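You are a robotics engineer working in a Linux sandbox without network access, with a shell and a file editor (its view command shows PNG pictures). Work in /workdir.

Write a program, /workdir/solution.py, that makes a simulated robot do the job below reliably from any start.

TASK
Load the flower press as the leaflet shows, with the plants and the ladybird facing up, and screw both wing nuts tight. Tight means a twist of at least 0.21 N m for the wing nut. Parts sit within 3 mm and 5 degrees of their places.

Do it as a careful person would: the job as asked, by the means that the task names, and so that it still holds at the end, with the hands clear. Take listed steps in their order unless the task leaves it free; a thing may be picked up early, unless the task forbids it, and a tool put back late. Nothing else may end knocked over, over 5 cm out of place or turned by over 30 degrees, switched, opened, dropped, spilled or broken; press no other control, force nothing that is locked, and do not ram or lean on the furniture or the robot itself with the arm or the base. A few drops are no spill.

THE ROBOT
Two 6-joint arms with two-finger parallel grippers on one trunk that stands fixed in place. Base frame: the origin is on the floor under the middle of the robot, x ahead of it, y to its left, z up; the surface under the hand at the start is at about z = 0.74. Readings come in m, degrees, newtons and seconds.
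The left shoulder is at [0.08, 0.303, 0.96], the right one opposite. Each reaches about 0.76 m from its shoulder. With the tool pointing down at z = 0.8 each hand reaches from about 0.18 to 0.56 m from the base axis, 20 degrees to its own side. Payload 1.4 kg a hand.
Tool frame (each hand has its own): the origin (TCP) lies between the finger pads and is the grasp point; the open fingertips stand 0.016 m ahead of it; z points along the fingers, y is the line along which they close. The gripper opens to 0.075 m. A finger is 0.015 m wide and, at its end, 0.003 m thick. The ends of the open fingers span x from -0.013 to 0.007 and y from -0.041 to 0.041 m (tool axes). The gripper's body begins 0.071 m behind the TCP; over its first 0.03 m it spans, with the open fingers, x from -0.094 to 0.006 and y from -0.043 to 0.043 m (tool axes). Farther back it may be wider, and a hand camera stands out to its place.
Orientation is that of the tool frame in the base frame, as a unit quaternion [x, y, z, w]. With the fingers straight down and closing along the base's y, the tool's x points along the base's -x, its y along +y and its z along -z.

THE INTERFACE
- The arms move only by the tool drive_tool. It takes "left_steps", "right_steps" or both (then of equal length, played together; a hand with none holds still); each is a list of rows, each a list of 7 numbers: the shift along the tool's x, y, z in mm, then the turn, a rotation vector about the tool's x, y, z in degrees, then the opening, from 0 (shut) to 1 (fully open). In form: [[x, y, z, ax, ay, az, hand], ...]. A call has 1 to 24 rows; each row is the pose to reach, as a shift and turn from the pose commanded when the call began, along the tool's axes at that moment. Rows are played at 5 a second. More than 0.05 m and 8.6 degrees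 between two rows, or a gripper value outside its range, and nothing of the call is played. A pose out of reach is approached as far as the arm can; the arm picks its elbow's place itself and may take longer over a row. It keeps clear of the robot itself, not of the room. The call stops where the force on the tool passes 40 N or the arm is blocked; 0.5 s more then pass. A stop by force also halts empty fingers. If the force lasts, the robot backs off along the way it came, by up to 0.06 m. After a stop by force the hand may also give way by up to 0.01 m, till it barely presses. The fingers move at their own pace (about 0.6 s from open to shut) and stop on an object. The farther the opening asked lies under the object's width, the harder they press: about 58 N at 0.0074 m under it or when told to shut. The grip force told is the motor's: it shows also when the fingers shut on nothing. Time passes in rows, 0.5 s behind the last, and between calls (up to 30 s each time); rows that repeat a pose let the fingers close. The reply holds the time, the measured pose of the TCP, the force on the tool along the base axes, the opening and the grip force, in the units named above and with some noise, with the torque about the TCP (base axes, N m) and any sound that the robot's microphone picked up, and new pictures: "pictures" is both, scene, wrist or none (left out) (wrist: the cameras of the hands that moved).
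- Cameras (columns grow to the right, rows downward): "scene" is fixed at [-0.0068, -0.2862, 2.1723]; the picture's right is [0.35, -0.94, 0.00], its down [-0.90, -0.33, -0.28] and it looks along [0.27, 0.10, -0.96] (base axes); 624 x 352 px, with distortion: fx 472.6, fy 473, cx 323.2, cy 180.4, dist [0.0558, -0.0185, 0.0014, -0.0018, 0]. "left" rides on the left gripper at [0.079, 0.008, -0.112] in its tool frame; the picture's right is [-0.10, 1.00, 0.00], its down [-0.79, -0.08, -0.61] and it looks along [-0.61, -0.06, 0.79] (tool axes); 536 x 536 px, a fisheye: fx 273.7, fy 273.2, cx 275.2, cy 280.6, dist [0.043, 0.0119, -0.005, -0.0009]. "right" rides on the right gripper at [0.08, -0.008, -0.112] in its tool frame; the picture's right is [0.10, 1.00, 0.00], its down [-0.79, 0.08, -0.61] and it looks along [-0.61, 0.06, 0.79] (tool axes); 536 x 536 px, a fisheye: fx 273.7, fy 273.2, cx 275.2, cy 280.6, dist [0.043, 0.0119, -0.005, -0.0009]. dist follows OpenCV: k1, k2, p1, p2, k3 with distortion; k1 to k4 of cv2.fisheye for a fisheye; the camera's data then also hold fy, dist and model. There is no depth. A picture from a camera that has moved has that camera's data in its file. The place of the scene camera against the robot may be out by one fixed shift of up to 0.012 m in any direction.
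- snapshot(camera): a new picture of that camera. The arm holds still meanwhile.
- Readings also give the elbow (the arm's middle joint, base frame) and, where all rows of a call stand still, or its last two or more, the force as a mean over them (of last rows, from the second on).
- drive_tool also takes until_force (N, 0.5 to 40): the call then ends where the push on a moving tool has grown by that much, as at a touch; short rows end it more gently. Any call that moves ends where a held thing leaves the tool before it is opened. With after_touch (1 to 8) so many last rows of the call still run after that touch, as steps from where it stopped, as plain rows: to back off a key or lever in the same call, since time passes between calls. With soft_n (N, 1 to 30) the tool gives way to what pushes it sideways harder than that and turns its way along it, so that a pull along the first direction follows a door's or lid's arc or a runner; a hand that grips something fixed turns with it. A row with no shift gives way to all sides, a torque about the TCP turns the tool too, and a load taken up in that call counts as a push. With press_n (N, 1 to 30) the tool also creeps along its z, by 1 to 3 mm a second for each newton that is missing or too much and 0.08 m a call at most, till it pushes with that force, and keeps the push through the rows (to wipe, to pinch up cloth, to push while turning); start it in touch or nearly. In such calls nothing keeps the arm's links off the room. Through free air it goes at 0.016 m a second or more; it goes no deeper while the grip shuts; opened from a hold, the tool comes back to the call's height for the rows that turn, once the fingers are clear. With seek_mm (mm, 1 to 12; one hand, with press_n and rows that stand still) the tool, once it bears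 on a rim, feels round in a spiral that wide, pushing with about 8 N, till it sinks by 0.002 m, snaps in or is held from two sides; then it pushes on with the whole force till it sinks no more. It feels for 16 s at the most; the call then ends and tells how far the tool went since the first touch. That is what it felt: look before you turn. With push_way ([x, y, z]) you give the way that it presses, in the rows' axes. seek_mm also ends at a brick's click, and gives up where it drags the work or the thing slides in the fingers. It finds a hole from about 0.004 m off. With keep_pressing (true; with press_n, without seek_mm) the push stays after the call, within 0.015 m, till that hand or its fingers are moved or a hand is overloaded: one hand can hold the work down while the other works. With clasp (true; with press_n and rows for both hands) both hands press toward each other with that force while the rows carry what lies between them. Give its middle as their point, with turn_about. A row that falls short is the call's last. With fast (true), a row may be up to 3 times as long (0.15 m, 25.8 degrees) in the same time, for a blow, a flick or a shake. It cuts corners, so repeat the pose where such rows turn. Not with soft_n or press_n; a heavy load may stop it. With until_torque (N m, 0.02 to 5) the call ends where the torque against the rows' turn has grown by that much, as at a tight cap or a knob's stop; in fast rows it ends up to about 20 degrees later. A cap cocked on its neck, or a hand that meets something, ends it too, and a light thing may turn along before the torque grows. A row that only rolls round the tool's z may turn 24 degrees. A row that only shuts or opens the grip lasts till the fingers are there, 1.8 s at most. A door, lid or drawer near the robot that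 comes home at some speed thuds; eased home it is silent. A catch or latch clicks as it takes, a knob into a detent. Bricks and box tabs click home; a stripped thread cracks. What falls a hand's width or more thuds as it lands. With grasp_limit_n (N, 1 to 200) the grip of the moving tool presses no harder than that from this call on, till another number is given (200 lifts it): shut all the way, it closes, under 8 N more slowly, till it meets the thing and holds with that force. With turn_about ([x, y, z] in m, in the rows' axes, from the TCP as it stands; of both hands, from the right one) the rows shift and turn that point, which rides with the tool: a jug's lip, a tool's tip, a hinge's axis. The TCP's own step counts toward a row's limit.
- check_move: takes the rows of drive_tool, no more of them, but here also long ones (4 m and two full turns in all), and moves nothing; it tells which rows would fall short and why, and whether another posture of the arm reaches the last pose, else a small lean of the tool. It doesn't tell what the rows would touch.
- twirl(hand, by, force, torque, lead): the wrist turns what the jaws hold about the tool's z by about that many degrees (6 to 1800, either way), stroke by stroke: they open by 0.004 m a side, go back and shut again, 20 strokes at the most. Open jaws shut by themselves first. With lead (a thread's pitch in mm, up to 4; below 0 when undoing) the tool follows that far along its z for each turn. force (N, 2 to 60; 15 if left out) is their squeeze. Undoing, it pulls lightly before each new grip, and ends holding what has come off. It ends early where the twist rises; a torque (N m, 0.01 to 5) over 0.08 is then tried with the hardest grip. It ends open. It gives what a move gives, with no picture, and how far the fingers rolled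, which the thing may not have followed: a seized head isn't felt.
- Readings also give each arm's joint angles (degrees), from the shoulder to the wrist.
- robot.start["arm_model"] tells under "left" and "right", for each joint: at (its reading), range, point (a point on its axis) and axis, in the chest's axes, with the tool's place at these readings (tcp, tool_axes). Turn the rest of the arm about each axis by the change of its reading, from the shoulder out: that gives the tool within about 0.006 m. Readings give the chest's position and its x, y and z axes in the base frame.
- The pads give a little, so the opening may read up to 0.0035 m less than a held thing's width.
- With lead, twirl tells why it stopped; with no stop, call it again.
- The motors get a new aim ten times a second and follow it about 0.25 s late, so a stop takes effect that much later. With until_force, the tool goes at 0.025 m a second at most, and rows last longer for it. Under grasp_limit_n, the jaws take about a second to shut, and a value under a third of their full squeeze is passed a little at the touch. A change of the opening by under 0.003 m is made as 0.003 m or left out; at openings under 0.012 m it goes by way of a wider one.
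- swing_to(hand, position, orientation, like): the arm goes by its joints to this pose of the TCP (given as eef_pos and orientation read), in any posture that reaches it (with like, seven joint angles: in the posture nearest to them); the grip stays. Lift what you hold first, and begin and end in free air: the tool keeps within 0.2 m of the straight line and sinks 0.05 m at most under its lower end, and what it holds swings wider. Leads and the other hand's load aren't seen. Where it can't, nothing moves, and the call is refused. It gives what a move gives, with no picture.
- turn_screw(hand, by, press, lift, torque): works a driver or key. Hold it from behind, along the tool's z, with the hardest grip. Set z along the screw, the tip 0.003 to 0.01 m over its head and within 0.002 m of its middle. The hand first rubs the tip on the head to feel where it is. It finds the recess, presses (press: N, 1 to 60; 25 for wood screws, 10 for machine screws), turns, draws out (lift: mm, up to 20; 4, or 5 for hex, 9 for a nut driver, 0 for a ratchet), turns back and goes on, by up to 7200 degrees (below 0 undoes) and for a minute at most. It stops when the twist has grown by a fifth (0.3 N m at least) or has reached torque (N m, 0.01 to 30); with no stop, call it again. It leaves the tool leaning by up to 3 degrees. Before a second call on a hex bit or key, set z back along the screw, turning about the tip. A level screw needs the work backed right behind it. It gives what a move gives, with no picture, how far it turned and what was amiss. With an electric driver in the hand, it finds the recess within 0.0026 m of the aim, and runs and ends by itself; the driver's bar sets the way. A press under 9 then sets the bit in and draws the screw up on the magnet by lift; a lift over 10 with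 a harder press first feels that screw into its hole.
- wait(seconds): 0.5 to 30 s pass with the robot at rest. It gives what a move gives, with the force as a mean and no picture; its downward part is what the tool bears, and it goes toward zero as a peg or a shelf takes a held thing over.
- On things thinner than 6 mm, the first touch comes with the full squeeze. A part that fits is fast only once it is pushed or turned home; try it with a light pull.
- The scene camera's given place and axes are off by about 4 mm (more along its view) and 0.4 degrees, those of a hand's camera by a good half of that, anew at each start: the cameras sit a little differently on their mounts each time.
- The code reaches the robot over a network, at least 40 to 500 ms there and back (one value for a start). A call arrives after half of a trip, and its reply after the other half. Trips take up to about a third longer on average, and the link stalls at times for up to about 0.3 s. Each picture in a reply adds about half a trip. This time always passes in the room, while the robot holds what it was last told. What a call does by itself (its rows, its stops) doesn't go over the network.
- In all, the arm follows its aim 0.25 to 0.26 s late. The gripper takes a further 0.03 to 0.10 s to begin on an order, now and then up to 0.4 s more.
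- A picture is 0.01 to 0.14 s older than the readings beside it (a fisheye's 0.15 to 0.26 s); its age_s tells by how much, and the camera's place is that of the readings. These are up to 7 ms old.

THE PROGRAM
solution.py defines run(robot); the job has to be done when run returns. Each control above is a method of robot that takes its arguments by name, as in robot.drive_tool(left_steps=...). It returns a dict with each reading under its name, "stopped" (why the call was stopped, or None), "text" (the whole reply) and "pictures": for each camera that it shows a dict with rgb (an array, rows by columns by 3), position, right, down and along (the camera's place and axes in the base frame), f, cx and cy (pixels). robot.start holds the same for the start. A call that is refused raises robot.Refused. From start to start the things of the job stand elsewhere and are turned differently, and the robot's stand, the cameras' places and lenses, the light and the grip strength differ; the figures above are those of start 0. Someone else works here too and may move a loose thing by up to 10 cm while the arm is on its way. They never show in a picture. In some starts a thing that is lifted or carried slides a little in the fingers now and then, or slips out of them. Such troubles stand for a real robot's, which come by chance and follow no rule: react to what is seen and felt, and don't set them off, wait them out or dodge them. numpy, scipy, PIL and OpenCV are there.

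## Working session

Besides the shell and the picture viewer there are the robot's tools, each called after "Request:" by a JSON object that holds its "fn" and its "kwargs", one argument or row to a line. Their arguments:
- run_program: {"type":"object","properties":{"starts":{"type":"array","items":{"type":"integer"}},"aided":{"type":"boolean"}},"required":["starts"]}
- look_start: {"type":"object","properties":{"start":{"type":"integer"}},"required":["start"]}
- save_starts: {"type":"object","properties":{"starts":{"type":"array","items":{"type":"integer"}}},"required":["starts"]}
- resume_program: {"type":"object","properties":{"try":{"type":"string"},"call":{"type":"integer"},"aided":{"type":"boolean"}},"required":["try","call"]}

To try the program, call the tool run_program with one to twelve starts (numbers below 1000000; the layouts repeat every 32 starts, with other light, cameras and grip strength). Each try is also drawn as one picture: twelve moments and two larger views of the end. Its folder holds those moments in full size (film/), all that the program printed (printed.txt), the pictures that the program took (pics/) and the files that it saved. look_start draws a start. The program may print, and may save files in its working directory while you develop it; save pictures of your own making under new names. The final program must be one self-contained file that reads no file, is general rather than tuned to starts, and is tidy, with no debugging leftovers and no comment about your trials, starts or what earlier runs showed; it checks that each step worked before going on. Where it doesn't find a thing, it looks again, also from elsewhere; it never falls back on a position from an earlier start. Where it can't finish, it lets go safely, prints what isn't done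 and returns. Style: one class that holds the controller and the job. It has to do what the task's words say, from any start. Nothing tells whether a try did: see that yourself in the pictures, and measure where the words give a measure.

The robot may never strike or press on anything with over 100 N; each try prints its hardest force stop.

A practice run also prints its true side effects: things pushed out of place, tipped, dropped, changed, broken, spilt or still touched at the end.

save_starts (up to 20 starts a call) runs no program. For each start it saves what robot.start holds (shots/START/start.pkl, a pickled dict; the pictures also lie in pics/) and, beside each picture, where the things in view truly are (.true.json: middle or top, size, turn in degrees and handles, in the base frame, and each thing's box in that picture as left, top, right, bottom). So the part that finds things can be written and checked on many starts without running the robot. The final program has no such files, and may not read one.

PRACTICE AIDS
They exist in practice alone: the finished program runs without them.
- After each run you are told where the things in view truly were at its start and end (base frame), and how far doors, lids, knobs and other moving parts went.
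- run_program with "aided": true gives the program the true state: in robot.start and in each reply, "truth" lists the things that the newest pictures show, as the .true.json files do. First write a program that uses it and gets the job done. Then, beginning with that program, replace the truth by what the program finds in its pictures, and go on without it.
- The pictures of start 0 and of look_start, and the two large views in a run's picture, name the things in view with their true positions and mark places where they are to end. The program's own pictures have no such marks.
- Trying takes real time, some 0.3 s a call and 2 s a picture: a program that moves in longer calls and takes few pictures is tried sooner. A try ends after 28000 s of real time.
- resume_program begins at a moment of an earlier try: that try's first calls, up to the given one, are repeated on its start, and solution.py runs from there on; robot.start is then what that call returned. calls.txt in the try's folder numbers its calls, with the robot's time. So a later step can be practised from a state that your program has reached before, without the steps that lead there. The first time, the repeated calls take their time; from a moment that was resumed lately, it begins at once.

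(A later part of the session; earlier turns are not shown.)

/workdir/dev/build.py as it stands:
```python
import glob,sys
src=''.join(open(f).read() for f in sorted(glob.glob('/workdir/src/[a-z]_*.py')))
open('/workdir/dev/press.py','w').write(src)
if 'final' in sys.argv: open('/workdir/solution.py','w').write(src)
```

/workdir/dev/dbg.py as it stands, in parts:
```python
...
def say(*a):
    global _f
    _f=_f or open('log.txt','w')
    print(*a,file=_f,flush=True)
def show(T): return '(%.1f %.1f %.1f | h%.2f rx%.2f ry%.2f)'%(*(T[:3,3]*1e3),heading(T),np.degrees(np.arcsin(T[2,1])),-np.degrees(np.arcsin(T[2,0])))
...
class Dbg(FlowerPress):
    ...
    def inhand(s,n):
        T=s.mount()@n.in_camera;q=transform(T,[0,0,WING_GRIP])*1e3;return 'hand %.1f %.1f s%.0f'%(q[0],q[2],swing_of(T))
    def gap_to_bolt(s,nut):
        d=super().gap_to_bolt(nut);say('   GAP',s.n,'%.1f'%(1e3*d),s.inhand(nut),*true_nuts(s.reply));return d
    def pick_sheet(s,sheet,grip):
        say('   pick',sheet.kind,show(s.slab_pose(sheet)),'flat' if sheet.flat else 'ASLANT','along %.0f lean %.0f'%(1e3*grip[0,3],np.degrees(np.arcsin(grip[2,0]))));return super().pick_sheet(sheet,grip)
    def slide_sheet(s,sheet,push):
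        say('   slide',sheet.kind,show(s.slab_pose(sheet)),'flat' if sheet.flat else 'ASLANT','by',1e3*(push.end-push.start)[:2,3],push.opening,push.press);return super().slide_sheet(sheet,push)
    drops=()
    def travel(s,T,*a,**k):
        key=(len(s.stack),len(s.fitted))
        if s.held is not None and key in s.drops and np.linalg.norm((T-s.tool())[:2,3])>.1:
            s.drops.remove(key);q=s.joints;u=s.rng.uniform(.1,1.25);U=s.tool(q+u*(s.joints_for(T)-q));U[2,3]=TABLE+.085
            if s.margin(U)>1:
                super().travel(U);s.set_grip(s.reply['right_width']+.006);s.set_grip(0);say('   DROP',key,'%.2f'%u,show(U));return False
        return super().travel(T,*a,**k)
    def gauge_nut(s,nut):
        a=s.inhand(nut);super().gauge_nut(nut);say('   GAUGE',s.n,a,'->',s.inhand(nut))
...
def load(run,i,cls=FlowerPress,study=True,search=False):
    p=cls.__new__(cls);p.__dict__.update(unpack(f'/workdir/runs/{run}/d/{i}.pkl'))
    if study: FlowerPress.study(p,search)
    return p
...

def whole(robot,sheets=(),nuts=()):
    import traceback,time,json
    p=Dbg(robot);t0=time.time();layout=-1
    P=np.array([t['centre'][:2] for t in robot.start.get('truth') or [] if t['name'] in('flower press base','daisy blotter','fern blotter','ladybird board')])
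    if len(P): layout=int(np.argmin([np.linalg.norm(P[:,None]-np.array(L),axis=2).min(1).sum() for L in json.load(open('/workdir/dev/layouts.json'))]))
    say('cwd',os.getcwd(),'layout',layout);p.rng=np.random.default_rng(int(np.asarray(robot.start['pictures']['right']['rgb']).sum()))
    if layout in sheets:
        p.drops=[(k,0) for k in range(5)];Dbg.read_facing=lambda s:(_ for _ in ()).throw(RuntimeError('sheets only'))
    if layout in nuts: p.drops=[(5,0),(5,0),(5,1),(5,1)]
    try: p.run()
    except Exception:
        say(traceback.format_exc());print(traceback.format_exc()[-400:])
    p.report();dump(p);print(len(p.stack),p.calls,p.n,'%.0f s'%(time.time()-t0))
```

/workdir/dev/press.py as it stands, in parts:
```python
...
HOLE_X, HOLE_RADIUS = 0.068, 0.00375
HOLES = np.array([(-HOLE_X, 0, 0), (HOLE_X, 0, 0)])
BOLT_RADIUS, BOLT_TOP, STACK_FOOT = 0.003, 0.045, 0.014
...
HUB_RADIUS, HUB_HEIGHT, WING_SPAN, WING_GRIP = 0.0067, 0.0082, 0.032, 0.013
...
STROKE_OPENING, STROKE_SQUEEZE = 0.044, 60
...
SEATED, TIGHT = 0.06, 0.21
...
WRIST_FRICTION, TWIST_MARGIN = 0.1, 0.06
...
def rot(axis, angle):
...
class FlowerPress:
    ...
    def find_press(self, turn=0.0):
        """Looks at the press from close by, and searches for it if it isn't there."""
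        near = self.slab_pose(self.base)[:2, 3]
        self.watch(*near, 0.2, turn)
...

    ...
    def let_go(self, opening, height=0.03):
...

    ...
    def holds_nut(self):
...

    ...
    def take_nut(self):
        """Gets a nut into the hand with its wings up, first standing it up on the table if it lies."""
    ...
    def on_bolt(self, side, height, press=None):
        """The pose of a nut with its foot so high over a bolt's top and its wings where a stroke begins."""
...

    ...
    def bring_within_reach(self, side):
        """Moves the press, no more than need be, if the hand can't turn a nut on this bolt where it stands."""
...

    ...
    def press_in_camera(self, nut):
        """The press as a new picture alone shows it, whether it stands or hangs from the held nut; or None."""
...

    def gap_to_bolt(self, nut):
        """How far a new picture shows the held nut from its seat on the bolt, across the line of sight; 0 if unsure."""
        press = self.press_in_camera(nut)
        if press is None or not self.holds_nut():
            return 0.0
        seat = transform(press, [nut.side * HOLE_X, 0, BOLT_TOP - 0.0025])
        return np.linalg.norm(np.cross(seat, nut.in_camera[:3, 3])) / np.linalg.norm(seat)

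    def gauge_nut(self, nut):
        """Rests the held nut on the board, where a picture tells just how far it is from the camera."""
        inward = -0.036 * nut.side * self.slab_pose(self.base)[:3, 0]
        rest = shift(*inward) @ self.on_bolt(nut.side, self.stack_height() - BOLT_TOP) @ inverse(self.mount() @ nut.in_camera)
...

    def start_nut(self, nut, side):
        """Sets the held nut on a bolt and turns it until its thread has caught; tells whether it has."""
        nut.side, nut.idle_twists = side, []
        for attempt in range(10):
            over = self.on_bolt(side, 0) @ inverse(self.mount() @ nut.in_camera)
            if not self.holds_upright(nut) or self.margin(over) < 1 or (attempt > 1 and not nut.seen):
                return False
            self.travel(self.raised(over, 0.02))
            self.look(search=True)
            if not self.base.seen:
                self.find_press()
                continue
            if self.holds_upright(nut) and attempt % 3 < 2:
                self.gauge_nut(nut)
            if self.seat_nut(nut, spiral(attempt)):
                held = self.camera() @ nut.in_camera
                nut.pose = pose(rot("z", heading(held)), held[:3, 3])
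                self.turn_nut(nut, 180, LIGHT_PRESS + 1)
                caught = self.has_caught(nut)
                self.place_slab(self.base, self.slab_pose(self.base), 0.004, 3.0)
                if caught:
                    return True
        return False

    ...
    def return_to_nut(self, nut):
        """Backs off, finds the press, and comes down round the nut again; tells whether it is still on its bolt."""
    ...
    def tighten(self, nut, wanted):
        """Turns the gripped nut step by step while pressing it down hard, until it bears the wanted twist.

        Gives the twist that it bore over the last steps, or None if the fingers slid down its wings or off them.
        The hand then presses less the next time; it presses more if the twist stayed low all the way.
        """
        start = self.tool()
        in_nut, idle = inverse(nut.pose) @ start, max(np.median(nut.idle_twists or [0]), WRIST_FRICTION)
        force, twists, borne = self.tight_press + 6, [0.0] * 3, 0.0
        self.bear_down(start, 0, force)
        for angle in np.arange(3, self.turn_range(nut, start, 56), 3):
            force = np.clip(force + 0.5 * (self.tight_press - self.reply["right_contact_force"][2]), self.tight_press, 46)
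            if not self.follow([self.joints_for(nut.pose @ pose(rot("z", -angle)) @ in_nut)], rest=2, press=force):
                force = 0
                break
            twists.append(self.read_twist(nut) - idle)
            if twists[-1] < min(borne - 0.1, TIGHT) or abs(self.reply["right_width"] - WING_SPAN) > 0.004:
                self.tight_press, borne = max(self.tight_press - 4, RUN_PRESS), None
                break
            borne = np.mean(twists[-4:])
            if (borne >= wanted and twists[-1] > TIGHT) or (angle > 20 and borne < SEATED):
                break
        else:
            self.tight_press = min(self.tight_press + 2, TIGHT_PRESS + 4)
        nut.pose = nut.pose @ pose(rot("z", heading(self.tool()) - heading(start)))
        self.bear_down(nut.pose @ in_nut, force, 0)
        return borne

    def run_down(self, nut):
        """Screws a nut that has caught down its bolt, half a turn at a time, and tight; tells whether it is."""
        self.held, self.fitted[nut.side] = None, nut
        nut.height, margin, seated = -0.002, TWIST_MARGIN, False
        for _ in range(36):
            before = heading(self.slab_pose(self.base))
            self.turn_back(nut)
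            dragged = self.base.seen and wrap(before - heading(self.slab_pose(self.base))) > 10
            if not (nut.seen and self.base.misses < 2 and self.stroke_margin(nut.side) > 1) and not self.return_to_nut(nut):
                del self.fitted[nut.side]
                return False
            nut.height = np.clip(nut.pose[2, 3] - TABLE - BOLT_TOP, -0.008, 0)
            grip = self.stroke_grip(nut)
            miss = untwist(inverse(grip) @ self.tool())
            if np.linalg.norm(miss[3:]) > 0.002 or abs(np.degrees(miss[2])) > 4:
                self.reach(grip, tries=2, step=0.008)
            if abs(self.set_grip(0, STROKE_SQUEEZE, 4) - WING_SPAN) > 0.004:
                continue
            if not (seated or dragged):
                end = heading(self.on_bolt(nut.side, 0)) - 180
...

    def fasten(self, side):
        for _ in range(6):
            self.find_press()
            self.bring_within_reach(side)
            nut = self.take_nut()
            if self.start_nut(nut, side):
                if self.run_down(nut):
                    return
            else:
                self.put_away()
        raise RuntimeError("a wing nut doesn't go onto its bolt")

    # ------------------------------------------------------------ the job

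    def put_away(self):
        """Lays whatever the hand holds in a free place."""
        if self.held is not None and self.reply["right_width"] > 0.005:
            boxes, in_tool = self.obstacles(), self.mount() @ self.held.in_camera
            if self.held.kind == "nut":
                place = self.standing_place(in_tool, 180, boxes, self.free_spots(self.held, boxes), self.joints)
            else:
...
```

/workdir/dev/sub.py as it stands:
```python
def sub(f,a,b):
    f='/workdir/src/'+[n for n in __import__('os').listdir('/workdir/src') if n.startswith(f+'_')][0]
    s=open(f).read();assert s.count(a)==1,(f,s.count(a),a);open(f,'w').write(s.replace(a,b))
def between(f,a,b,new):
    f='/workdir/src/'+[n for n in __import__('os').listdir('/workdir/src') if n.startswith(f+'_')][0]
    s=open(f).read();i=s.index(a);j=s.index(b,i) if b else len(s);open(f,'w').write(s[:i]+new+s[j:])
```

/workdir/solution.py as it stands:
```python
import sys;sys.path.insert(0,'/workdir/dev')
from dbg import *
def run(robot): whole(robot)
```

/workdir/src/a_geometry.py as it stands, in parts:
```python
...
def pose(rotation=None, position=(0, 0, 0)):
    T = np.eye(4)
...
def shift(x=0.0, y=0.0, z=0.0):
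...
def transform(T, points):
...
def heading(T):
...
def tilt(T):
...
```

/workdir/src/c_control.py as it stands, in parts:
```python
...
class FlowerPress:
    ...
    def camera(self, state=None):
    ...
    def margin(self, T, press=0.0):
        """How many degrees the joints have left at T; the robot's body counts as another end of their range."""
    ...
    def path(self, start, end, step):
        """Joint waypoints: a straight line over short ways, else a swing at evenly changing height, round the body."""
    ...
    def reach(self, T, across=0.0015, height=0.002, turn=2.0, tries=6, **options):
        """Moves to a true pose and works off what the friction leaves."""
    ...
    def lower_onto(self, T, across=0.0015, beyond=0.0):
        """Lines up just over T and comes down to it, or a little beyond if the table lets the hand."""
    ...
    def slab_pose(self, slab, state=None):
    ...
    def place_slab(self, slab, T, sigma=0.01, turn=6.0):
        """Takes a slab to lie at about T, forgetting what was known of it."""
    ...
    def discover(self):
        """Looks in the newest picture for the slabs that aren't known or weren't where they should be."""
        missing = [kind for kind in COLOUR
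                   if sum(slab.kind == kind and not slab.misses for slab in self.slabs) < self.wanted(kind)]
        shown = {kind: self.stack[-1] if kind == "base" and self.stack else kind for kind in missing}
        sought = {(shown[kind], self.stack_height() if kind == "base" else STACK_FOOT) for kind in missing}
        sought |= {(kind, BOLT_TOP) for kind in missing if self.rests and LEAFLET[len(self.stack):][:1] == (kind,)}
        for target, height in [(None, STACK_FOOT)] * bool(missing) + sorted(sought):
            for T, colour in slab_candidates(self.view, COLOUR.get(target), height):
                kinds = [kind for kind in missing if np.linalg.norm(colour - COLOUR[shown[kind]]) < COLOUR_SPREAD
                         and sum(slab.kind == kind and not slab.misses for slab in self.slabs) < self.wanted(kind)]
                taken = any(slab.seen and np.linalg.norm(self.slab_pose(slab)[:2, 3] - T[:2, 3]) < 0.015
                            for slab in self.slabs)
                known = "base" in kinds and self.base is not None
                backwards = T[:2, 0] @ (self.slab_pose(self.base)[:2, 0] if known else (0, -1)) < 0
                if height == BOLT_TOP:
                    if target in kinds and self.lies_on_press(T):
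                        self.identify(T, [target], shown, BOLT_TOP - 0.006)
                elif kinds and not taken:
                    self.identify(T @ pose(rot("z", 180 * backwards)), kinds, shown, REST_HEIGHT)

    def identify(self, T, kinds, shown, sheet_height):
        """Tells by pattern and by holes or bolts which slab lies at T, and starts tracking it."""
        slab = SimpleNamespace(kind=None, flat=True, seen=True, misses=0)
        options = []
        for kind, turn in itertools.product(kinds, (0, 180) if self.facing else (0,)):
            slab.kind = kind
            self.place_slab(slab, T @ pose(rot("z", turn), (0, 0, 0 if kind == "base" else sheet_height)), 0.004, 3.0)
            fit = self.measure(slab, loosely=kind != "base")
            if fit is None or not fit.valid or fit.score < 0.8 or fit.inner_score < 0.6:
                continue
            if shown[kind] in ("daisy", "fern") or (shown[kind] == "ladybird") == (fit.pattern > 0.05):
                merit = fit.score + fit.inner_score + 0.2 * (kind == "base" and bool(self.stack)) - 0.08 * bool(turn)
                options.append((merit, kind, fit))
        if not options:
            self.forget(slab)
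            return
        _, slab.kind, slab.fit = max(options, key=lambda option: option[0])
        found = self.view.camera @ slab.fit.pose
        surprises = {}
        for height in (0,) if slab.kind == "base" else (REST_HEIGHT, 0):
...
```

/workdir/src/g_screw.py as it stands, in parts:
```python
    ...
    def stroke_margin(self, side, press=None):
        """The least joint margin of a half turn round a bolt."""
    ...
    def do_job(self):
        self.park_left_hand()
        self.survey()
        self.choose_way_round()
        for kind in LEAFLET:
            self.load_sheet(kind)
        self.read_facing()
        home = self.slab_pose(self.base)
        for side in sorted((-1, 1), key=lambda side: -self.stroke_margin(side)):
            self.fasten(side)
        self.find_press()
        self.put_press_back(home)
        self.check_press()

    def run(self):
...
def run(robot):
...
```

```bash
cd /workdir && cat src/f_nuts.py; grep -n "def find_press" -A22 src/*.py | cut -d- -f3-
```

```text
    # ------------------------------------------------------------ finding nuts

    def grounded(self, T):
        """A nut's measured pose, set down on the table or the press if it is nearly there."""
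        lowest = transform(T, NUT_POINTS)[:, 2].min()
        gap = min(lowest - TABLE, lowest - TABLE - self.stack_height(), key=abs)
        sight = T[:3, 3] - self.view.camera[:3, 3]
        sight /= np.linalg.norm(sight)
        way = 2 * sight * sight[2] + [0, 0, 1]
        return shift(*-gap * way / way[2]) @ T if abs(gap) < 0.008 or lowest < TABLE else T

    def spot_nuts(self):
        """Updates the list of loose nuts from the newest picture."""
        view = self.view
        eye = view.camera[:3, 3]
        for nut in self.nuts:
            T = inverse(view.camera) @ nut.pose
            points = transform(T, NUT_POINTS)
            shown = (not is_hidden(view, project(view, points)).any() and 0 < points[:, 2].min() < 0.3
                     and in_plain_sight(view, nut.pose[:3, 3]))
            nut.seen = False if shown else None
            if shown and points[:, 2].min() < 0.17:
                nut.fit = fit_nut(view, T, pose_doubt(4, 0.0015), (8, 5, 3))
                if nut.fit.match > 0.6 and nut.fit.score > 0.87:
                    nut.pose, nut.seen, nut.sure, nut.misses = self.grounded(view.camera @ nut.fit.pose), True, True, 0
        top, spots = TABLE + self.stack_height(), []
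        if self.base is not None:
            to_press = inverse(self.slab_pose(self.base))
            spots = [spot for spot in brass_spots(view, top)
                     if (abs(transform(to_press, spot)[:2]) < [LENGTH / 2 + 0.003, WIDTH / 2 + 0.003]).all()]
        fits = [lying_nut(view, spot) for spot in spots + brass_spots(view, TABLE)
                if not any(np.linalg.norm(self.on_bolt(side, 0)[:3, 3] - spot) < 0.02 for side in self.fitted)
                and not any(nut.seen for nut in self.nuts_near(spot))]
        for fit in sorted(fits, key=lambda fit: -fit.match - fit.score):
            T = self.grounded(view.camera @ fit.pose)
            known = self.nuts_near(transform(T, NUT_MIDDLE))
            pixels = [project(view, transform(other.pose, NUT_MIDDLE))
                      for other in [fit] + [nut.fit for nut in self.nuts if nut.seen]]
            if (fit.match < 0.45 or fit.score < 0.6 or fit.seen.mean() < 0.9
                    or any(np.linalg.norm(pixel - pixels[0]) < 8 for pixel in pixels[1:])):
                continue
            nut = known[0] if known else SimpleNamespace(kind="nut", eye=eye, sure=False, awkward=False)
            self.nuts += [] if known else [nut]
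            nut.pose, nut.fit, nut.seen, nut.misses = T, fit, True, 0
            nut.sure = nut.sure or np.linalg.norm(eye - nut.eye) > 0.05 or np.linalg.norm(eye - T[:3, 3]) < 0.22
        for nut in self.nuts:
            nut.misses += nut.seen is False
        self.nuts = sorted((nut for nut in self.nuts if nut.sure or not nut.misses), key=lambda nut: nut.misses)[:4]

    def nuts_near(self, point):
        return [nut for nut in self.nuts if np.linalg.norm(transform(nut.pose, NUT_MIDDLE) - point) < 0.018]

    def measure_held_nut(self):
        """Measures how the nut in the hand lies before the camera, and hides what it covers.

        It may have swung about its wing tips or slid up or down. Its distance is kept as it was gripped.
        """
        nut, view = self.held, self.view
        up = view.camera[2, :3]
        guesses = [shift(*slide * up) @ nut.gripped @ shift(z=WING_GRIP) @ pose(rot("x", swing)) @ shift(z=-WING_GRIP)
                   for slide in (0, -0.004, 0.004) for swing in range(-120, 121, 15)]
        guesses.sort(key=lambda guess: -nut_match(view, guess)[0])
        options = []
        for guess in [nut.gripped] + guesses[:3]:
            doubt = pose_doubt([4, 2, 4], [0.0015, 0.00025, 0.00025])
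            doubt[3:, 3:] += np.outer(*[0.0004 * up @ guess[:3, :3]] * 2)
            fit = fit_nut(view, guess, doubt, (6, 4, 3))
            change = np.linalg.norm(untwist(inverse(nut.gripped) @ guess) / np.repeat([1, 0.01], 3))
            options.append((fit.match + 0.5 * fit.score - 0.08 * np.sqrt(change), fit))
        nut.fit = max(options, key=lambda option: option[0])[1]
        nut.seen = nut.fit.match > 0.4 and nut.fit.score > 0.55
        if nut.seen:
            nut.in_camera = nut.fit.pose
        for part in NUT_PARTS:
            hide(view, transform(nut.in_camera, part), 2)

    def measure_fitted_nut(self, nut):
        """Measures a nut on its bolt, whichever way its wings stand, and hides what it covers."""
        view = self.view
        nut.seen = None
        T = inverse(view.camera) @ self.on_bolt(nut.side, nut.height)
        if T[2, 3] < 0.4 * np.linalg.norm(T[:3, 3]) or T[2, 3] > 0.45:
            return
        guesses = [T @ pose(rot("z", angle)) for angle in range(0, 180, 12)]
        guesses.sort(key=lambda guess: -nut_match(view, guess, slide=True)[0])
        nut.fit = max((fit_nut(view, guess, pose_doubt([2, 2, 8], 0.002), (8, 5, 3)) for guess in guesses[:2]),
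                      key=lambda fit: fit.match + 0.5 * fit.score)
        if nut.fit.seen.mean() > 0.4:
            nut.seen = bool(nut.fit.match > 0.5 and nut.fit.score > 0.6 and tilt(view.camera @ nut.fit.pose) < 12)
        for part in NUT_PARTS:
            hide(view, transform(nut.fit.pose if nut.seen else guesses[0], part), 2 if nut.seen else 4)

    # ------------------------------------------------------------ handling nuts

    @staticmethod
    def nut_grip(T, flip, lean):
        """The tool pose that pinches the wing tips of a nut at T, leaning about the line between them.

        For a lying nut the fingertips' lower corner stands on the table, with the wing amid what lies over it.
        """
        R = rot("z", heading(T) + 90 + flip) @ rot("y", lean) @ DOWN
        point = transform(T, [0, 0, WING_GRIP])
        if tilt(T) < 20:
            return pose(R, point - R @ [-0.0055, 0, FINGERTIP - 0.008])
        floor = transform(T, NUT_POINTS)[:, 2].min()
        height = max(point[2] - floor - abs(T[2, 0]) * WING_SPAN / 2, 0.0015)
        low, high = sorted(TIP_CORNERS @ R.T, key=lambda corner: corner[2])
        end, slope = (high - low) * [1, 1, 0], np.tan(np.radians(max(abs(lean), 1)))
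        width = np.linalg.norm(end)
        return pose(R, [*point[:2], floor] - end * (min(height / slope, width) - height * slope) / 2 / width - low)

    def free_spots(self, nut, boxes):
        """A few well-spread places for a nut, clear also of where another one was seen last."""
        taken = [other.pose[:3, 3] for other in self.nuts if other is not nut]
        chosen = []
        for spot in self.table_spots(boxes):
            if self.on_table(spot, 0.03) and all(np.linalg.norm(spot - other) > 0.045 for other in chosen + taken):
                chosen.append(spot)
        return chosen[:8]

    def easiest_place(self, tool, middle, boxes, spots, start):
        """The reachable pose nearest to joint angles start that carries a tool pose, and a point under it, to a spot."""
        options = []
        for spot in spots:
            for turn in range(0, 360, 20):
                place = pose(rot("z", turn), spot) @ shift(*-middle) @ tool
                if self.margin(place) > 10 and self.can_reach(place, NUT_OPENING, boxes):
                    options.append((abs(self.joints_for(place) - start).sum(), place))
            if options:
                return min(options, key=lambda option: option[0])[1]
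        return None

    def standing_place(self, in_tool, most, boxes, spots, start):
        """Where to let go of a nut held like this so that it leans by no more than most and settles upright."""
        swing = swing_of(in_tool)
        leans = [lean for lean in range(-48, 49, 3) if abs(lean - swing) <= most]
        for lean in sorted(leans, key=lambda lean: max(abs(lean - swing), 12) + 0.1 * abs(lean)):
            tool = pose(rot("y", lean) @ DOWN)
            foot = np.array([*(tool @ in_tool)[:2, 3], transform(tool @ in_tool, NUT_POINTS)[:, 2].min()])
            if self.clearance(shift(z=TABLE + 0.002 - foot[2]) @ tool, NUT_OPENING, []) > 0:
                place = self.easiest_place(tool, foot, boxes, spots, start)
                if place is not None:
                    return place
        return None

    def plan_righting(self, T, boxes, spots, skip=0):
        """A grip on a lying nut at T and a pose to let go at, from which it settles with its wings up.

        A wing tip that lies on the table is caught only by a fingertip that stands nearly flat.
        """
        leans, limits = (30, 35, 25, 40, -30, -35, -25, -40, 20, -20, 15, -15, 10, -10), (24, 32, 38)
        if abs(T[2, 0]) > 0.2:
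            leans, limits = (10, -10, 15, -15), (38,)
        for most, lean, flip in itertools.product(limits, np.roll(leans, -3 * skip), (0, 180)):
            grasp = self.nut_grip(T, flip, lean)
            if abs(swing_of(inverse(grasp) @ T)) < most + 48 and self.can_reach(grasp, NUT_OPENING, boxes):
                place = self.standing_place(inverse(grasp) @ T, most, boxes, spots, self.joints_for(grasp))
                if place is not None:
                    return SimpleNamespace(grip=partial(self.nut_grip, flip=flip, lean=lean), place=place, neat=True)
        return None

    def plan_transfer(self, T, boxes, spots):
        """A grip on a nut at T and a pose that sets it down, upright or flat on its side, where it is easy to handle."""
        wings = rot("z", heading(T))
        tipped = np.copysign(np.clip(tilt(T) - 90, 0, 65), T[2, 1])
        laid = wings @ rot("x", -tipped) @ wings.T @ T[:3, :3]
        for lean, flip in itertools.product((10, -10, 0, 20, -20, 30, -30, -40), (0, 180)):
            grasp = self.nut_grip(T, flip, lean)
            if not self.can_reach(grasp, NUT_OPENING, boxes):
                continue
            for spot, turn in itertools.product(spots[:4], range(0, 360, 30)):
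                R = rot("z", turn) @ laid
                goal = pose(R, spot - [*(R @ NUT_MIDDLE)[:2], (NUT_POINTS @ R[2]).min()])
                place = goal @ inverse(T) @ grasp
                if (self.margin(place) > 8 and self.can_reach(place, NUT_OPENING, boxes)
                        and (tilt(T) < 20 or self.plan_righting(goal, boxes, spots[:3]))):
                    return SimpleNamespace(grip=partial(self.nut_grip, flip=flip, lean=lean), place=place, neat=True)
        return None

    def plan_rescue(self, T, boxes, spots, skip=0):
        """Any grip at all on a nut that lies close to something, and a free place to take it to."""
        def grip(T, R, ahead, height):
            corners = TIP_CORNERS @ R.T
            middle = transform(T, NUT_MIDDLE) - corners.mean(0) + ahead * R[:, 0]
            return pose(R, (*middle[:2], transform(T, NUT_POINTS)[:, 2].min() + height - corners[:, 2].min()))

        turns = sorted(range(0, 360, 10), key=lambda turn: abs(wrap(turn + 90 * skip, 180)))
        for height, ahead, lean, turn in itertools.product((0.002, 0.005), (0, -0.005, 0.005), (0, 20, 40), turns):
            outward = rot("z", bearing(T[:3, 3]))
            R = outward @ rot("y", -lean) @ outward.T @ rot("z", heading(T) + turn) @ DOWN
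            grasp = grip(T, R, ahead, height)
            if abs(R[2, 1]) < 0.1 and self.can_reach(grasp, NUT_OPENING, boxes):
                under = np.array([*transform(T, NUT_MIDDLE)[:2], transform(T, NUT_POINTS)[:, 2].min()])
                place = self.easiest_place(grasp, under, boxes, spots, self.joints_for(grasp))
                if place is not None:
                    return SimpleNamespace(grip=partial(grip, R=R, ahead=ahead, height=height), place=place, neat=False)
        return None

    def pick_nut(self, nut, grip, neat=True):
        """Pinches a nut, if neat by its wing tips, and lifts it; tells whether it is in the hand."""
        planned = nut.pose
        self.travel(self.raised(grip(planned), 0.025), grip=NUT_OPENING / FULL_OPENING)
        self.look(search=True)
        if nut.seen and nut.pose[:2, 0] @ planned[:2, 0] < 0:
            nut.pose = nut.pose @ pose(rot("z", 180))
        if nut.seen is False or np.linalg.norm(untwist(inverse(planned) @ nut.pose) / np.repeat([0.3, 0.012], 3)) > 1:
            return False
        grasp, upright = grip(nut.pose), tilt(nut.pose) < 20
        if self.margin(grasp) < 1:
            return False
        self.lower_onto(grasp, 0.0012, 0.0025 * (neat and not upright))
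        held = inverse(self.tool()) @ nut.pose @ pose(rot("z", 180 * (nut.pose[:3, 0] @ grasp[:3, 1] > 0)))
        nut.in_camera = nut.gripped = inverse(self.mount()) @ shift(y=-transform(held, NUT_MIDDLE)[1]) @ held
        self.nuts = [other for other in self.nuts if other is not nut]
        self.set_grip(0, STROKE_SQUEEZE if upright else NUT_SQUEEZE, 7)
        if self.holds_nut() or not neat:
            self.move(self.raised(self.tool(), 0.02), step=0.006)
        if self.holds_nut() or not neat:
            self.held = nut
            return True
        self.let_go(NUT_OPENING)
        self.watch(*nut.pose[:2, 3], 0.2)
        return False

    def holds_nut(self):
        return abs(self.reply["right_width"] - WING_SPAN) < 0.005

    def put_nut_down(self, place):
        """Sets the held nut down so that it just touches the table, lets go, and looks at it."""
        if self.travel(self.raised(place, 0.02)) or self.holds_nut() and self.travel(self.raised(place, 0.02)):
            self.look()
            lowest = transform(place @ self.mount() @ self.held.in_camera, NUT_POINTS)[:, 2].min()
            self.lower_onto(shift(z=np.clip(TABLE - lowest, -0.003, 0.01)) @ place, 0.005, 0.001)
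        self.let_go(NUT_OPENING)
        self.look(search=True)

    def take_nut(self):
        """Gets a nut into the hand with its wings up, first standing it up on the table if it lies."""
        near = self.tool()[:2, 3]
        for attempt in range(30):
            nuts = self.search(lambda: [nut for nut in self.nuts if nut.sure and not nut.misses],
                               near, *(nut.pose[:2, 3] for nut in self.nuts))
            if not nuts:
                raise RuntimeError("a wing nut can't be found")
            nut = min(nuts, key=lambda nut: (tilt(nut.pose) > 20) + 2 * nut.awkward + np.linalg.norm(nut.pose[:2, 3] - near))
            boxes, upright, near = self.obstacles(nut), tilt(nut.pose) < 20, nut.pose[:2, 3]
            grips = [partial(self.nut_grip, flip=flip, lean=SCREW_LEAN) for flip in (0, 180)]
            grips = [grip for grip in grips if upright and self.can_reach(grip(nut.pose), NUT_OPENING, boxes)]
            if grips:
                if self.pick_nut(nut, max(grips, key=lambda grip: self.margin(grip(nut.pose)))):
                    return nut
                continue
            spots = self.free_spots(nut, boxes)
            plan = (not upright and attempt % 4 < 3 and self.plan_righting(nut.pose, boxes, spots, attempt // 2)
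                    or attempt % 8 < 7 and self.plan_transfer(nut.pose, boxes, spots)
                    or self.plan_rescue(nut.pose, boxes, spots, attempt)
                    or nut.awkward and self.plan_rescue(nut.pose, self.obstacles(nut, racks=False), spots, attempt))
            if not plan:
                if nut.awkward:
                    self.make_room(transform(nut.pose, NUT_MIDDLE))
                nut.awkward = True
                self.outline_parts()
                self.watch(*near, 0.18, 50 * (attempt % 3 - 1))
            elif self.pick_nut(nut, plan.grip, plan.neat):
                self.put_nut_down(plan.place)
                near = self.tool()[:2, 3]
        raise RuntimeError("a wing nut couldn't be stood up")
src/d_survey.py:69:    def find_press(self, turn=0.0):
        """Looks at the press from close by, and searches for it if it isn't there."""
        near = self.slab_pose(self.base)[:2, 3]
        self.watch(*near, 0.2, turn)
        if not self.search(lambda: self.base.seen, near):
            raise RuntimeError("the press can't be found")

    def find_slabs(self, kind, *likely):
        slabs = self.search(lambda: [slab for slab in self.slabs if slab.kind == kind and slab.misses < 2], *likely)
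        if not slabs:
            raise RuntimeError("the %s can't be found" % NAMES[kind])
        return slabs
```

```bash
cd /workdir && cat > /tmp/t1.py <<'EOF'
import sys;sys.path.insert(0,'/workdir/dev')
from dbg import *
class P(FlowerPress):
    def measure(s,slab,loosely=False):
        f=super().measure(slab,loosely)
        print('measure',slab.kind,show(s.slab_pose(slab)),None if f is None else (show(s.view.camera@f.pose),round(f.score,2),f.valid))
        return f
for i in (48,49,50,51,54):
    print(i);p=load('049_start172',i,P,True,i in(48,49,50))
print(p.facing,[t for t in p.reply['truth'] if 'base' in t['name']][0]['centre'])
EOF
python /tmp/t1.py; python dev/cs.py "049s172:47-52" 3 0,0,1072,1072 0.45; cat src/d_survey.py
```

```text
48
measure base (393.9 -431.0 740.0 | h-58.12 rx0.00 ry-0.00) ('(397.7 -429.6 740.3 | h-60.07 rx-0.40 ry0.17)', np.float64(0.2), np.False_)
measure base (435.0 -437.0 740.0 | h-90.00 rx0.00 ry-0.00) ('(425.8 -439.8 741.8 | h-82.36 rx0.53 ry0.56)', np.float64(0.6), np.False_)
measure base (435.0 -437.0 740.0 | h90.00 rx0.00 ry-0.00) ('(427.4 -441.0 739.3 | h96.57 rx-0.74 ry0.99)', np.float64(0.61), np.False_)
measure base (480.0 -497.0 740.0 | h-10.00 rx0.00 ry-0.00) ('(479.9 -494.5 738.7 | h-8.55 rx-0.06 ry0.49)', np.float64(0.18), np.False_)
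measure base (480.0 -497.0 740.0 | h170.00 rx0.00 ry-0.00) ('(485.5 -497.0 740.7 | h171.60 rx0.02 ry-0.40)', np.float64(0.19), np.False_)
49
measure base (393.9 -431.0 740.0 | h-58.12 rx0.00 ry-0.00) ('(399.3 -431.3 740.7 | h-61.74 rx0.02 ry0.29)', np.float64(0.15), np.False_)
measure base (435.0 -437.0 740.0 | h-90.00 rx0.00 ry-0.00) ('(426.6 -441.9 739.4 | h-83.62 rx0.48 ry-0.57)', np.float64(0.67), np.False_)
measure base (435.0 -437.0 740.0 | h90.00 rx0.00 ry-0.00) ('(426.7 -442.6 739.0 | h96.09 rx-0.23 ry1.11)', np.float64(0.62), np.False_)
measure base (477.0 -497.0 740.0 | h-10.00 rx0.00 ry-0.00) ('(479.3 -493.5 738.3 | h-8.48 rx0.24 ry0.72)', np.float64(0.22), np.False_)
measure base (477.0 -497.0 740.0 | h170.00 rx0.00 ry-0.00) ('(483.7 -495.6 741.3 | h172.55 rx0.26 ry-0.06)', np.float64(0.22), np.False_)
measure base (468.0 -458.0 740.0 | h-135.00 rx0.00 ry-0.00) ('(471.3 -459.4 739.3 | h-138.82 rx0.22 ry-0.07)', np.float64(0.17), np.False_)
measure base (468.0 -458.0 740.0 | h45.00 rx0.00 ry-0.00) ('(464.0 -453.3 740.4 | h52.33 rx0.22 ry-0.38)', np.float64(0.21), np.False_)
50
measure base (393.9 -431.0 740.0 | h-58.12 rx0.00 ry-0.00) ('(391.1 -432.0 740.3 | h-58.71 rx0.21 ry-0.39)', np.float64(0.16), np.False_)
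measure base (423.0 -413.0 740.0 | h-95.00 rx0.00 ry-0.00) ('(420.5 -414.3 739.6 | h-87.84 rx-0.00 ry-0.42)', np.float64(0.26), np.False_)
measure base (423.0 -413.0 740.0 | h85.00 rx0.00 ry-0.00) ('(425.0 -423.0 740.1 | h96.61 rx0.58 ry0.36)', np.float64(0.88), np.True_)
51
measure base (425.3 -422.8 740.0 | h96.69 rx0.00 ry-0.00) ('(425.9 -421.3 739.5 | h96.74 rx-0.35 ry-0.21)', np.float64(0.97), np.True_)
54
measure base (425.7 -422.6 740.0 | h96.74 rx0.00 ry-0.00) ('(424.1 -423.4 739.7 | h96.75 rx0.43 ry0.20)', np.float64(0.89), np.True_)
-1 [0.427, -0.424, 0.762]
    def watch_pose(self, point, distance, turn=0.0, lean=0.0):
        """A reachable tool pose from which a point shows well clear of the fingers, or None."""
        for farther, extra, swing in itertools.product((0, 0.04, 0.08), (0, 10, 20, 30, 40), (0, 30, -30)):
            sight = transform(self.mount(), (distance + farther) * rot("x", 22)[:, 2])
            R = rot("z", bearing(point) + turn + swing) @ rot("y", -lean - extra) @ DOWN
            T = pose(R, np.asarray(point) - R @ sight)
            if self.margin(T) > 6 and T[2, 3] > TABLE + 0.08 and self.clearance(T, FULL_OPENING, []) > 0:
                return T
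        return None

    def park_left_hand(self):
        if self.reply["left_eef_pos"][1] < 0.3:
            self.take_reply(self.robot.swing_to(hand="left", position=[0.3, 0.36, 0.98], orientation=[0, 1, 0, 0]))

    def watch(self, x, y, distance=0.3, turn=0.0, lean=0.0):
        T = self.watch_pose((x, y, TABLE), distance, turn, lean)
        if T is not None:
            self.travel(T)
            self.look(search=True)

    def search(self, found, *likely):
        """Looks at likely places from several sides, then all over the table, until found() gives something."""
        views = [(*place, distance, turn, 0) for distance, turn in ((0.24, 0), (0.28, 60), (0.28, -60)) for place in likely]
        places = sorted((self.slab_pose(slab)[:2, 3] for slab in self.slabs), key=lambda place: -place[0] - place[1])
        views += [(*place, 0.28, 0, 0) for place in places[::2]]
        closer = [(x, y, 0.24, turn, 0) for x, turn in ((0.3, 0), (0.45, 40), (0.6, -20)) for y in (-0.55, -0.3, -0.05)]
        for view in (*views, *SURVEY, *closer):
            if found():
                break
            self.watch(*view)
        return found()

    def outline_parts(self):
        """Notes where parts have lain: the table surely reaches that far, and the leaflet stands behind them all."""
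        parts = [transform(self.slab_pose(slab), slab_points(2)) for slab in self.slabs]
        parts += [transform(nut.pose, NUT_POINTS) for nut in self.nuts if nut.sure]
        points = np.vstack([np.concatenate(parts)[:, :2], *self.table_corners])
        self.table_corners = points.min(0), points.max(0)
        self.leaflet_foot = points[:, 0].max() + 0.03

    def watch_stretched(self):
        """Looks at the farthest slab with the elbow as straight as can be, which shows the arm's shift."""
        point = max((self.slab_pose(slab)[:3, 3] for slab in self.slabs), key=reach_of)
        views = [self.watch_pose(point, distance, 0, lean) for distance in (0.24, 0.27, 0.3) for lean in (-10, -5)]
        views = [T for T in views if T is not None]
        if views:
            self.travel(min(views, key=lambda T: self.joints_for(T)[2]))
            self.look(search=True)

    def survey(self):
        """Finds the parts, and from them the racks."""
        def all_slabs():
            return all(sum(slab.kind == kind for slab in self.slabs) >= self.wanted(kind) for kind in COLOUR)

        for view in SURVEY[:4]:
            self.watch(*view)
        self.find_slabs("base")
        self.outline_parts()
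        self.watch_stretched()
        self.search(lambda: all_slabs() and sum(nut.sure and not nut.misses for nut in self.nuts) >= 2)
        self.outline_parts()
        self.rests = [self.slab_pose(slab) for slab in self.slabs if slab.height > TABLE + REST_HEIGHT / 2]

    def on_table(self, points, room):
        """Whether points lie so far within the parts' outline, and so surely on the table."""
        (low, high), points = self.table_corners, np.asarray(points)[..., :2]
        return ((points > low + room) & (points < high - room)).all()

    def find_press(self, turn=0.0):
        """Looks at the press from close by, and searches for it if it isn't there."""
        near = self.slab_pose(self.base)[:2, 3]
        self.watch(*near, 0.2, turn)
        if not self.search(lambda: self.base.seen, near):
            raise RuntimeError("the press can't be found")

    def find_slabs(self, kind, *likely):
        slabs = self.search(lambda: [slab for slab in self.slabs if slab.kind == kind and slab.misses < 2], *likely)
        if not slabs:
            raise RuntimeError("the %s can't be found" % NAMES[kind])
        return slabs
```

View /workdir/view/a.jpg

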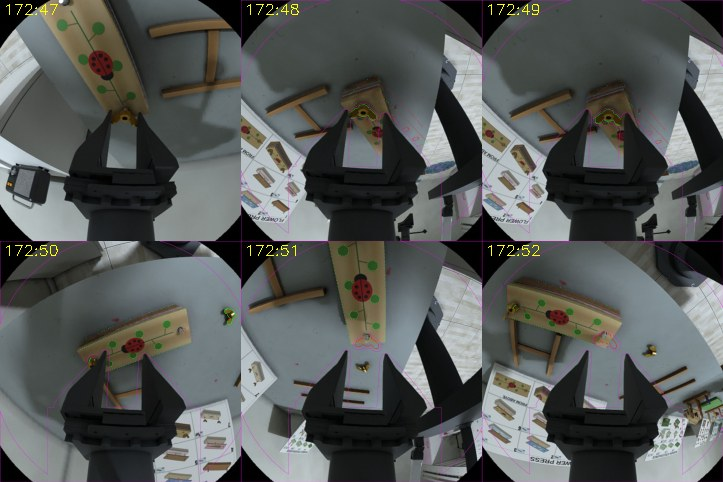

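```bash
cd /workdir && python - <<'EOF'
import sys;sys.path.insert(0,'dev')
from sub import *
sub('c','''                known = "base" in kinds and self.base is not None
                backwards = T[:2, 0] @ (self.slab_pose(self.base)[:2, 0] if known else (0, -1)) < 0
''','''                known = "base" in kinds and self.base is not None
                backwards = self.swaps_ends(T) if known else T[1, 0] > 0
''')
sub('c','''    def identify(self, T, kinds, shown, sheet_height):
''','''    def swaps_ends(self, T):
        """Whether a pose found for the press has its ends swapped: it was either shifted or dragged round a bolt."""
        before, after = (transform(U, HOLES)[:, :2] for U in (self.slab_pose(self.base), T))
        kept, swapped = (np.linalg.norm(holes - before, axis=1) for holes in (after, after[::-1]))
        if self.facing and min(*kept, *swapped) < 0.025:
            return swapped.min() < kept.min()
        return swapped @ swapped < kept @ kept

    def identify(self, T, kinds, shown, sheet_height):
''')
sub('c','itertools.product(kinds, (0, 180) if self.facing else (0,))','itertools.product(kinds, (0, -8, 8) if self.facing else (0,))')
sub('c',' - 0.08 * bool(turn)','')
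sub('g','''    def gap_to_bolt(self, nut):
        """How far a new picture shows the held nut from its seat on the bolt, across the line of sight; 0 if unsure."""
        press = self.press_in_camera(nut)
        if press is None or not self.holds_nut():
            return 0.0
''','''    def gap_to_bolt(self, nut):
        """How far a new picture shows the held nut from its seat on the bolt, across the line of sight; 0 if unsure.

        Also notes how far the press has been dragged round that bolt.
        """
        press = self.press_in_camera(nut)
        if press is None or not self.holds_nut():
            return 0.0
        bolt = pose(rot("z", heading(self.camera() @ press)), self.on_bolt(nut.side, -BOLT_TOP)[:3, 3])
        self.place_slab(self.base, bolt @ shift(-nut.side * HOLE_X), 0.004, 3.0)
''')
sub('g','''            if twists[-1] < min(borne - 0.1, TIGHT) or abs(self.reply["right_width"] - WING_SPAN) > 0.004:
''','''            if twists[-1] < min(np.mean(twists[-3:-1]) - 0.11, TIGHT) or not self.holds_nut():
''')
between('g','    def fasten(self, side):','    # ------------------------------------------------------------ the job','''    def fasten(self):
        """Screws one more wing nut tight, on the free bolt that is easier to reach."""
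        for _ in range(6):
            self.find_press()
            side = max({-1, 1} - set(self.fitted), key=self.stroke_margin)
            self.bring_within_reach(side)
            nut = self.take_nut()
            started = self.held is None
            nut.side, nut.height, nut.idle_twists = self.bolt_under(nut) if started else side, -0.002, []
            if started or self.start_nut(nut):
                self.held, self.fitted[nut.side] = None, nut
                if (not started or self.return_to_nut(nut)) and self.run_down(nut):
                    return
                del self.fitted[nut.side]
            else:
                self.put_away()
        raise RuntimeError("a wing nut doesn't go onto its bolt")

''')
sub('g','''        self.held, self.fitted[nut.side] = None, nut
        nut.height, margin, seated = -0.002, TWIST_MARGIN, False
''','''        margin, seated = TWIST_MARGIN, False
''')
sub('g','''                del self.fitted[nut.side]
                return False
''','''                return False
''')
sub('g','''    def start_nut(self, nut, side):
        """Sets the held nut on a bolt and turns it until its thread has caught; tells whether it has."""
        nut.side, nut.idle_twists = side, []
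        for attempt in range(10):
            over = self.on_bolt(side, 0)''','''    def start_nut(self, nut):
        """Sets the held nut on its bolt and turns it until its thread has caught; tells whether it has."""
        for attempt in range(10):
            over = self.on_bolt(nut.side, 0)''')
sub('f','''    def measure_held_nut(self):
''','''    def bolt_under(self, nut):
        """The side of the bolt on which a nut that was taken for loose sits, or None."""
        for side in {-1, 1} - set(self.fitted):
            if tilt(nut.pose) < 20 and np.linalg.norm((self.on_bolt(side, 0) - nut.pose)[:2, 3]) < 0.009:
                return side
        return None

    def measure_held_nut(self):
''')
sub('f','''        """Gets a nut into the hand with its wings up, first standing it up on the table if it lies."""
''','''        """Gets a nut into the hand with its wings up, first standing it up if it lies; one on a bolt is left there."""
''')
sub('f','''            nut = min(nuts, key=lambda nut: (tilt''','''            for nut in filter(self.bolt_under, nuts):
                self.nuts = [other for other in self.nuts if other is not nut]
                return nut
            nut = min(nuts, key=lambda nut: (tilt''')
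sub('f','''        if self.margin(grasp) < 1:
            return False
        self.lower_onto(grasp, 0.0012''','''        if self.margin(grasp) < 1 or self.bolt_under(nut):
            return False
        self.lower_onto(grasp, 0.0012''')
EOF
python dev/build.py; python /tmp/t1.py; grep -n "def let_go" -A16 src/*.py | cut -d- -f3-; grep -n "def travel" -A18 src/*.py | cut -d- -f3-;  grep -n "def read_facing" -A22 src/*.py | cut -d- -f3-
```

```text
48
measure base (393.9 -431.0 740.0 | h-58.12 rx0.00 ry-0.00) ('(397.7 -429.6 740.3 | h-60.07 rx-0.40 ry0.17)', np.float64(0.2), np.False_)
measure base (435.0 -437.0 740.0 | h-90.00 rx0.00 ry-0.00) ('(425.8 -439.8 741.8 | h-82.36 rx0.53 ry0.56)', np.float64(0.6), np.False_)
measure base (435.0 -437.0 740.0 | h-98.00 rx0.00 ry-0.00) ('(436.4 -439.0 740.7 | h-98.47 rx0.61 ry-0.32)', np.float64(0.23), np.False_)
measure base (435.0 -437.0 740.0 | h-82.00 rx0.00 ry-0.00) ('(425.7 -439.7 741.8 | h-82.36 rx0.53 ry0.63)', np.float64(0.62), np.False_)
measure base (480.0 -497.0 740.0 | h170.00 rx0.00 ry-0.00) ('(485.5 -497.0 740.7 | h171.60 rx0.02 ry-0.40)', np.float64(0.19), np.False_)
measure base (480.0 -497.0 740.0 | h162.00 rx0.00 ry-0.00) ('(479.0 -492.6 738.1 | h164.78 rx0.15 ry-1.26)', np.float64(0.19), np.False_)
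measure base (480.0 -497.0 740.0 | h178.00 rx0.00 ry-0.00) ('(485.2 -501.0 741.6 | h177.40 rx-0.23 ry0.89)', np.float64(0.25), np.False_)
49
measure base (393.9 -431.0 740.0 | h-58.12 rx0.00 ry-0.00) ('(399.3 -431.3 740.7 | h-61.74 rx0.02 ry0.29)', np.float64(0.15), np.False_)
measure base (435.0 -437.0 740.0 | h-90.00 rx0.00 ry-0.00) ('(426.6 -441.9 739.4 | h-83.62 rx0.48 ry-0.57)', np.float64(0.67), np.False_)
measure base (435.0 -437.0 740.0 | h-98.00 rx0.00 ry-0.00) ('(424.6 -435.4 739.8 | h-85.01 rx0.13 ry-1.34)', np.float64(0.59), np.False_)
measure base (435.0 -437.0 740.0 | h-82.00 rx0.00 ry-0.00) ('(426.2 -442.0 739.9 | h-83.37 rx0.37 ry-0.34)', np.float64(0.64), np.False_)
measure base (477.0 -497.0 740.0 | h170.00 rx0.00 ry-0.00) ('(483.7 -495.6 741.3 | h172.55 rx0.26 ry-0.06)', np.float64(0.22), np.False_)
measure base (477.0 -497.0 740.0 | h162.00 rx0.00 ry-0.00) ('(477.0 -495.3 738.4 | h165.69 rx0.16 ry-1.15)', np.float64(0.24), np.False_)
measure base (477.0 -497.0 740.0 | h178.00 rx0.00 ry-0.00) ('(484.1 -501.7 740.2 | h176.91 rx-0.59 ry1.20)', np.float64(0.24), np.False_)
measure base (468.0 -458.0 740.0 | h-135.00 rx0.00 ry-0.00) ('(471.3 -459.4 739.3 | h-138.82 rx0.22 ry-0.07)', np.float64(0.17), np.False_)
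measure base (468.0 -458.0 740.0 | h-143.00 rx0.00 ry-0.00) ('(467.9 -460.3 740.1 | h-145.87 rx0.06 ry0.05)', np.float64(0.18), np.False_)
measure base (468.0 -458.0 740.0 | h-127.00 rx0.00 ry-0.00) ('(462.9 -454.1 739.8 | h-125.53 rx-0.02 ry-0.28)', np.float64(0.26), np.False_)
50
measure base (393.9 -431.0 740.0 | h-58.12 rx0.00 ry-0.00) ('(391.1 -432.0 740.3 | h-58.71 rx0.21 ry-0.39)', np.float64(0.16), np.False_)
measure base (423.0 -413.0 740.0 | h-95.00 rx0.00 ry-0.00) ('(420.5 -414.3 739.6 | h-87.84 rx-0.00 ry-0.42)', np.float64(0.26), np.False_)
measure base (423.0 -413.0 740.0 | h-103.00 rx0.00 ry-0.00) ('(420.0 -412.6 739.6 | h-99.12 rx-0.40 ry0.14)', np.float64(0.23), np.False_)
measure base (423.0 -413.0 740.0 | h-87.00 rx0.00 ry-0.00) ('(421.9 -414.3 739.4 | h-86.89 rx0.10 ry-0.14)', np.float64(0.25), np.False_)
measure base (420.0 -425.0 740.0 | h-85.00 rx0.00 ry-0.00) ('(425.2 -425.7 740.2 | h-83.38 rx-0.64 ry-0.40)', np.float64(0.96), np.True_)
measure base (420.0 -425.0 740.0 | h-93.00 rx0.00 ry-0.00) ('(425.3 -425.7 740.1 | h-83.41 rx-0.53 ry-0.40)', np.float64(0.97), np.True_)
measure base (420.0 -425.0 740.0 | h-77.00 rx0.00 ry-0.00) ('(425.3 -425.7 740.1 | h-83.40 rx-0.53 ry-0.41)', np.float64(0.97), np.True_)
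51
measure base (425.3 -422.8 740.0 | h96.69 rx0.00 ry-0.00) ('(425.9 -421.3 739.5 | h96.74 rx-0.35 ry-0.21)', np.float64(0.97), np.True_)
54
measure base (425.7 -422.6 740.0 | h96.74 rx0.00 ry-0.00) ('(424.1 -423.4 739.7 | h96.75 rx0.43 ry0.20)', np.float64(0.89), np.True_)
-1 [0.427, -0.424, 0.762]
src/e_sheets.py:80:    def let_go(self, opening, height=0.03):
        self.set_grip(opening)
        self.held = None
        self.move(self.raised(self.tool(), height), step=0.008, rest=4)

    # ------------------------------------------------------------ sheets

    @staticmethod
    def sheet_grips(depth, rolls):
        """Tool poses in a sheet's frame that pinch its long edges, the plainest first, each with a cost."""
        grips = []
        for flip, along, pitch, roll in itertools.product((0, 180), (0, -0.015, 0.015, -0.03, 0.03),
                                                          (0, -10, 10, -20, 20, -30), rolls):
            R = rot("z", flip) @ rot("x", roll) @ rot("y", pitch) @ DOWN
            tips = np.concatenate([TIP_CORNERS + [0, y, 0] for y in (-WIDTH / 2, WIDTH / 2)]) @ R.T
            position = np.array([along, 0, -depth]) - [*tips[:, :2].mean(0), tips[:, 2].min()]
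            grips.append((abs(along) / 0.015 + abs(pitch) / 10 + abs(roll) / 2, pose(R, position)))
src/e_sheets.py:66:    def travel(self, T, height=0.085, **options):
        """Goes to T with the TCP at least so high over the table on the way."""
        here = self.tool()
        stops = [self.raised(P, TABLE + height - P[2, 3]) for P in (here, T) if P[2, 3] < TABLE + height - 0.005]
        stops = [P for P in stops if self.margin(P) > 0]
        if self.adrift:
            if here[2, 3] < TABLE + height - 0.005 and stops:
                self.move(stops.pop(0), learn=False)
            self.resume_command()
        done = self.move(*stops, T, rest=4, **options)
        if np.linalg.norm(untwist(inverse(self.command) @ forward(self.joints)) / np.repeat([0.15, 0.05], 3)) > 1:
            self.command, self.adrift = forward(self.joints), True
        return done

    def let_go(self, opening, height=0.03):
        self.set_grip(opening)
        self.held = None
        self.move(self.raised(self.tool(), height), step=0.008, rest=4)

src/e_sheets.py:277:    def read_facing(self):
        """Finds which way the ladybird looks, so that the leaves round it can serve as marks."""
        scores = {-1: 0.0, 1: 0.0}
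        for turn in (0, 40):
            self.find_press(turn)
            for self.facing in scores:
                fit = self.measure(self.base)
                scores[self.facing] += 0 if fit is None else fit.score
            self.facing = 0
        self.facing = max(scores, key=scores.get)

    # ------------------------------------------------------------ sheets that can't be pinched where they lie

    def slide_room(self, sheet, T, way):
        """How far a sheet at T can slide along a way without meeting anything or leaving its rack."""
        boxes, outline = self.obstacles(sheet), slab_points(17, 0.004) + [0, 0, 0.001]
        rails = [pose(a[:3, :3], (a + b)[:3, 3] / 2) for a in self.rests for b in self.rests
                 if np.linalg.norm(a[:2, 3] - b[:2, 3]) < 0.1]

        def overlap(length):
            points = transform(shift(*length * way) @ T, outline)
            return sum((box_distance(box, points) < 0).sum() for box in boxes)
```

```bash
cd /workdir && python - <<'EOF'
import sys;sys.path.insert(0,'dev')
from sub import *
sub('g','''        for side in sorted((-1, 1), key=lambda side: -self.stroke_margin(side)):
            self.fasten(side)
''','''        while len(self.fitted) < 2:
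            self.fasten()
''')
s=open('dev/dbg.py').read()
s=s.replace("def whole(robot,sheets=(),nuts=()):","def whole(robot,sheets=(),nuts=(),lose=(),drag=()):")
s=s.replace("    try: p.run()\n","    p.lose=layout in lose;p.drag=[60,130] if layout in drag else []\n    try: p.run()\n")
s=s.replace("    drops=()\n","""    drops=();lose=False;drag=()
    def run_down(s,nut):
        if s.lose:
            s.lose=False;s.let_go(STROKE_OPENING);say('   LOSE');return False
        return super().run_down(nut)
""")
open('dev/dbg.py','w').write(s)
EOF
python dev/build.py && printf "import sys;sys.path.insert(0,'/workdir/dev')\nfrom dbg import *\ndef run(robot): whole(robot,lose=(0,1,2))\n" > solution.py && python -c "import solution" && grep -n "def fasten" -A20 src/g_screw.py
```

```text
321:    def fasten(self):
322-        """Screws one more wing nut tight, on the free bolt that is easier to reach."""
323-        for _ in range(6):
324-            self.find_press()
325-            side = max({-1, 1} - set(self.fitted), key=self.stroke_margin)
326-            self.bring_within_reach(side)
327-            nut = self.take_nut()
328-            started = self.held is None
329-            nut.side, nut.height, nut.idle_twists = self.bolt_under(nut) if started else side, -0.002, []
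330-            if started or self.start_nut(nut):
331-                self.held, self.fitted[nut.side] = None, nut
332-                if (not started or self.return_to_nut(nut)) and self.run_down(nut):
333-                    return
334-                del self.fitted[nut.side]
335-            else:
336-                self.put_away()
337-        raise RuntimeError("a wing nut doesn't go onto its bolt")
338-
339-    # ------------------------------------------------------------ the job
340-
341-    def put_away(self):
```

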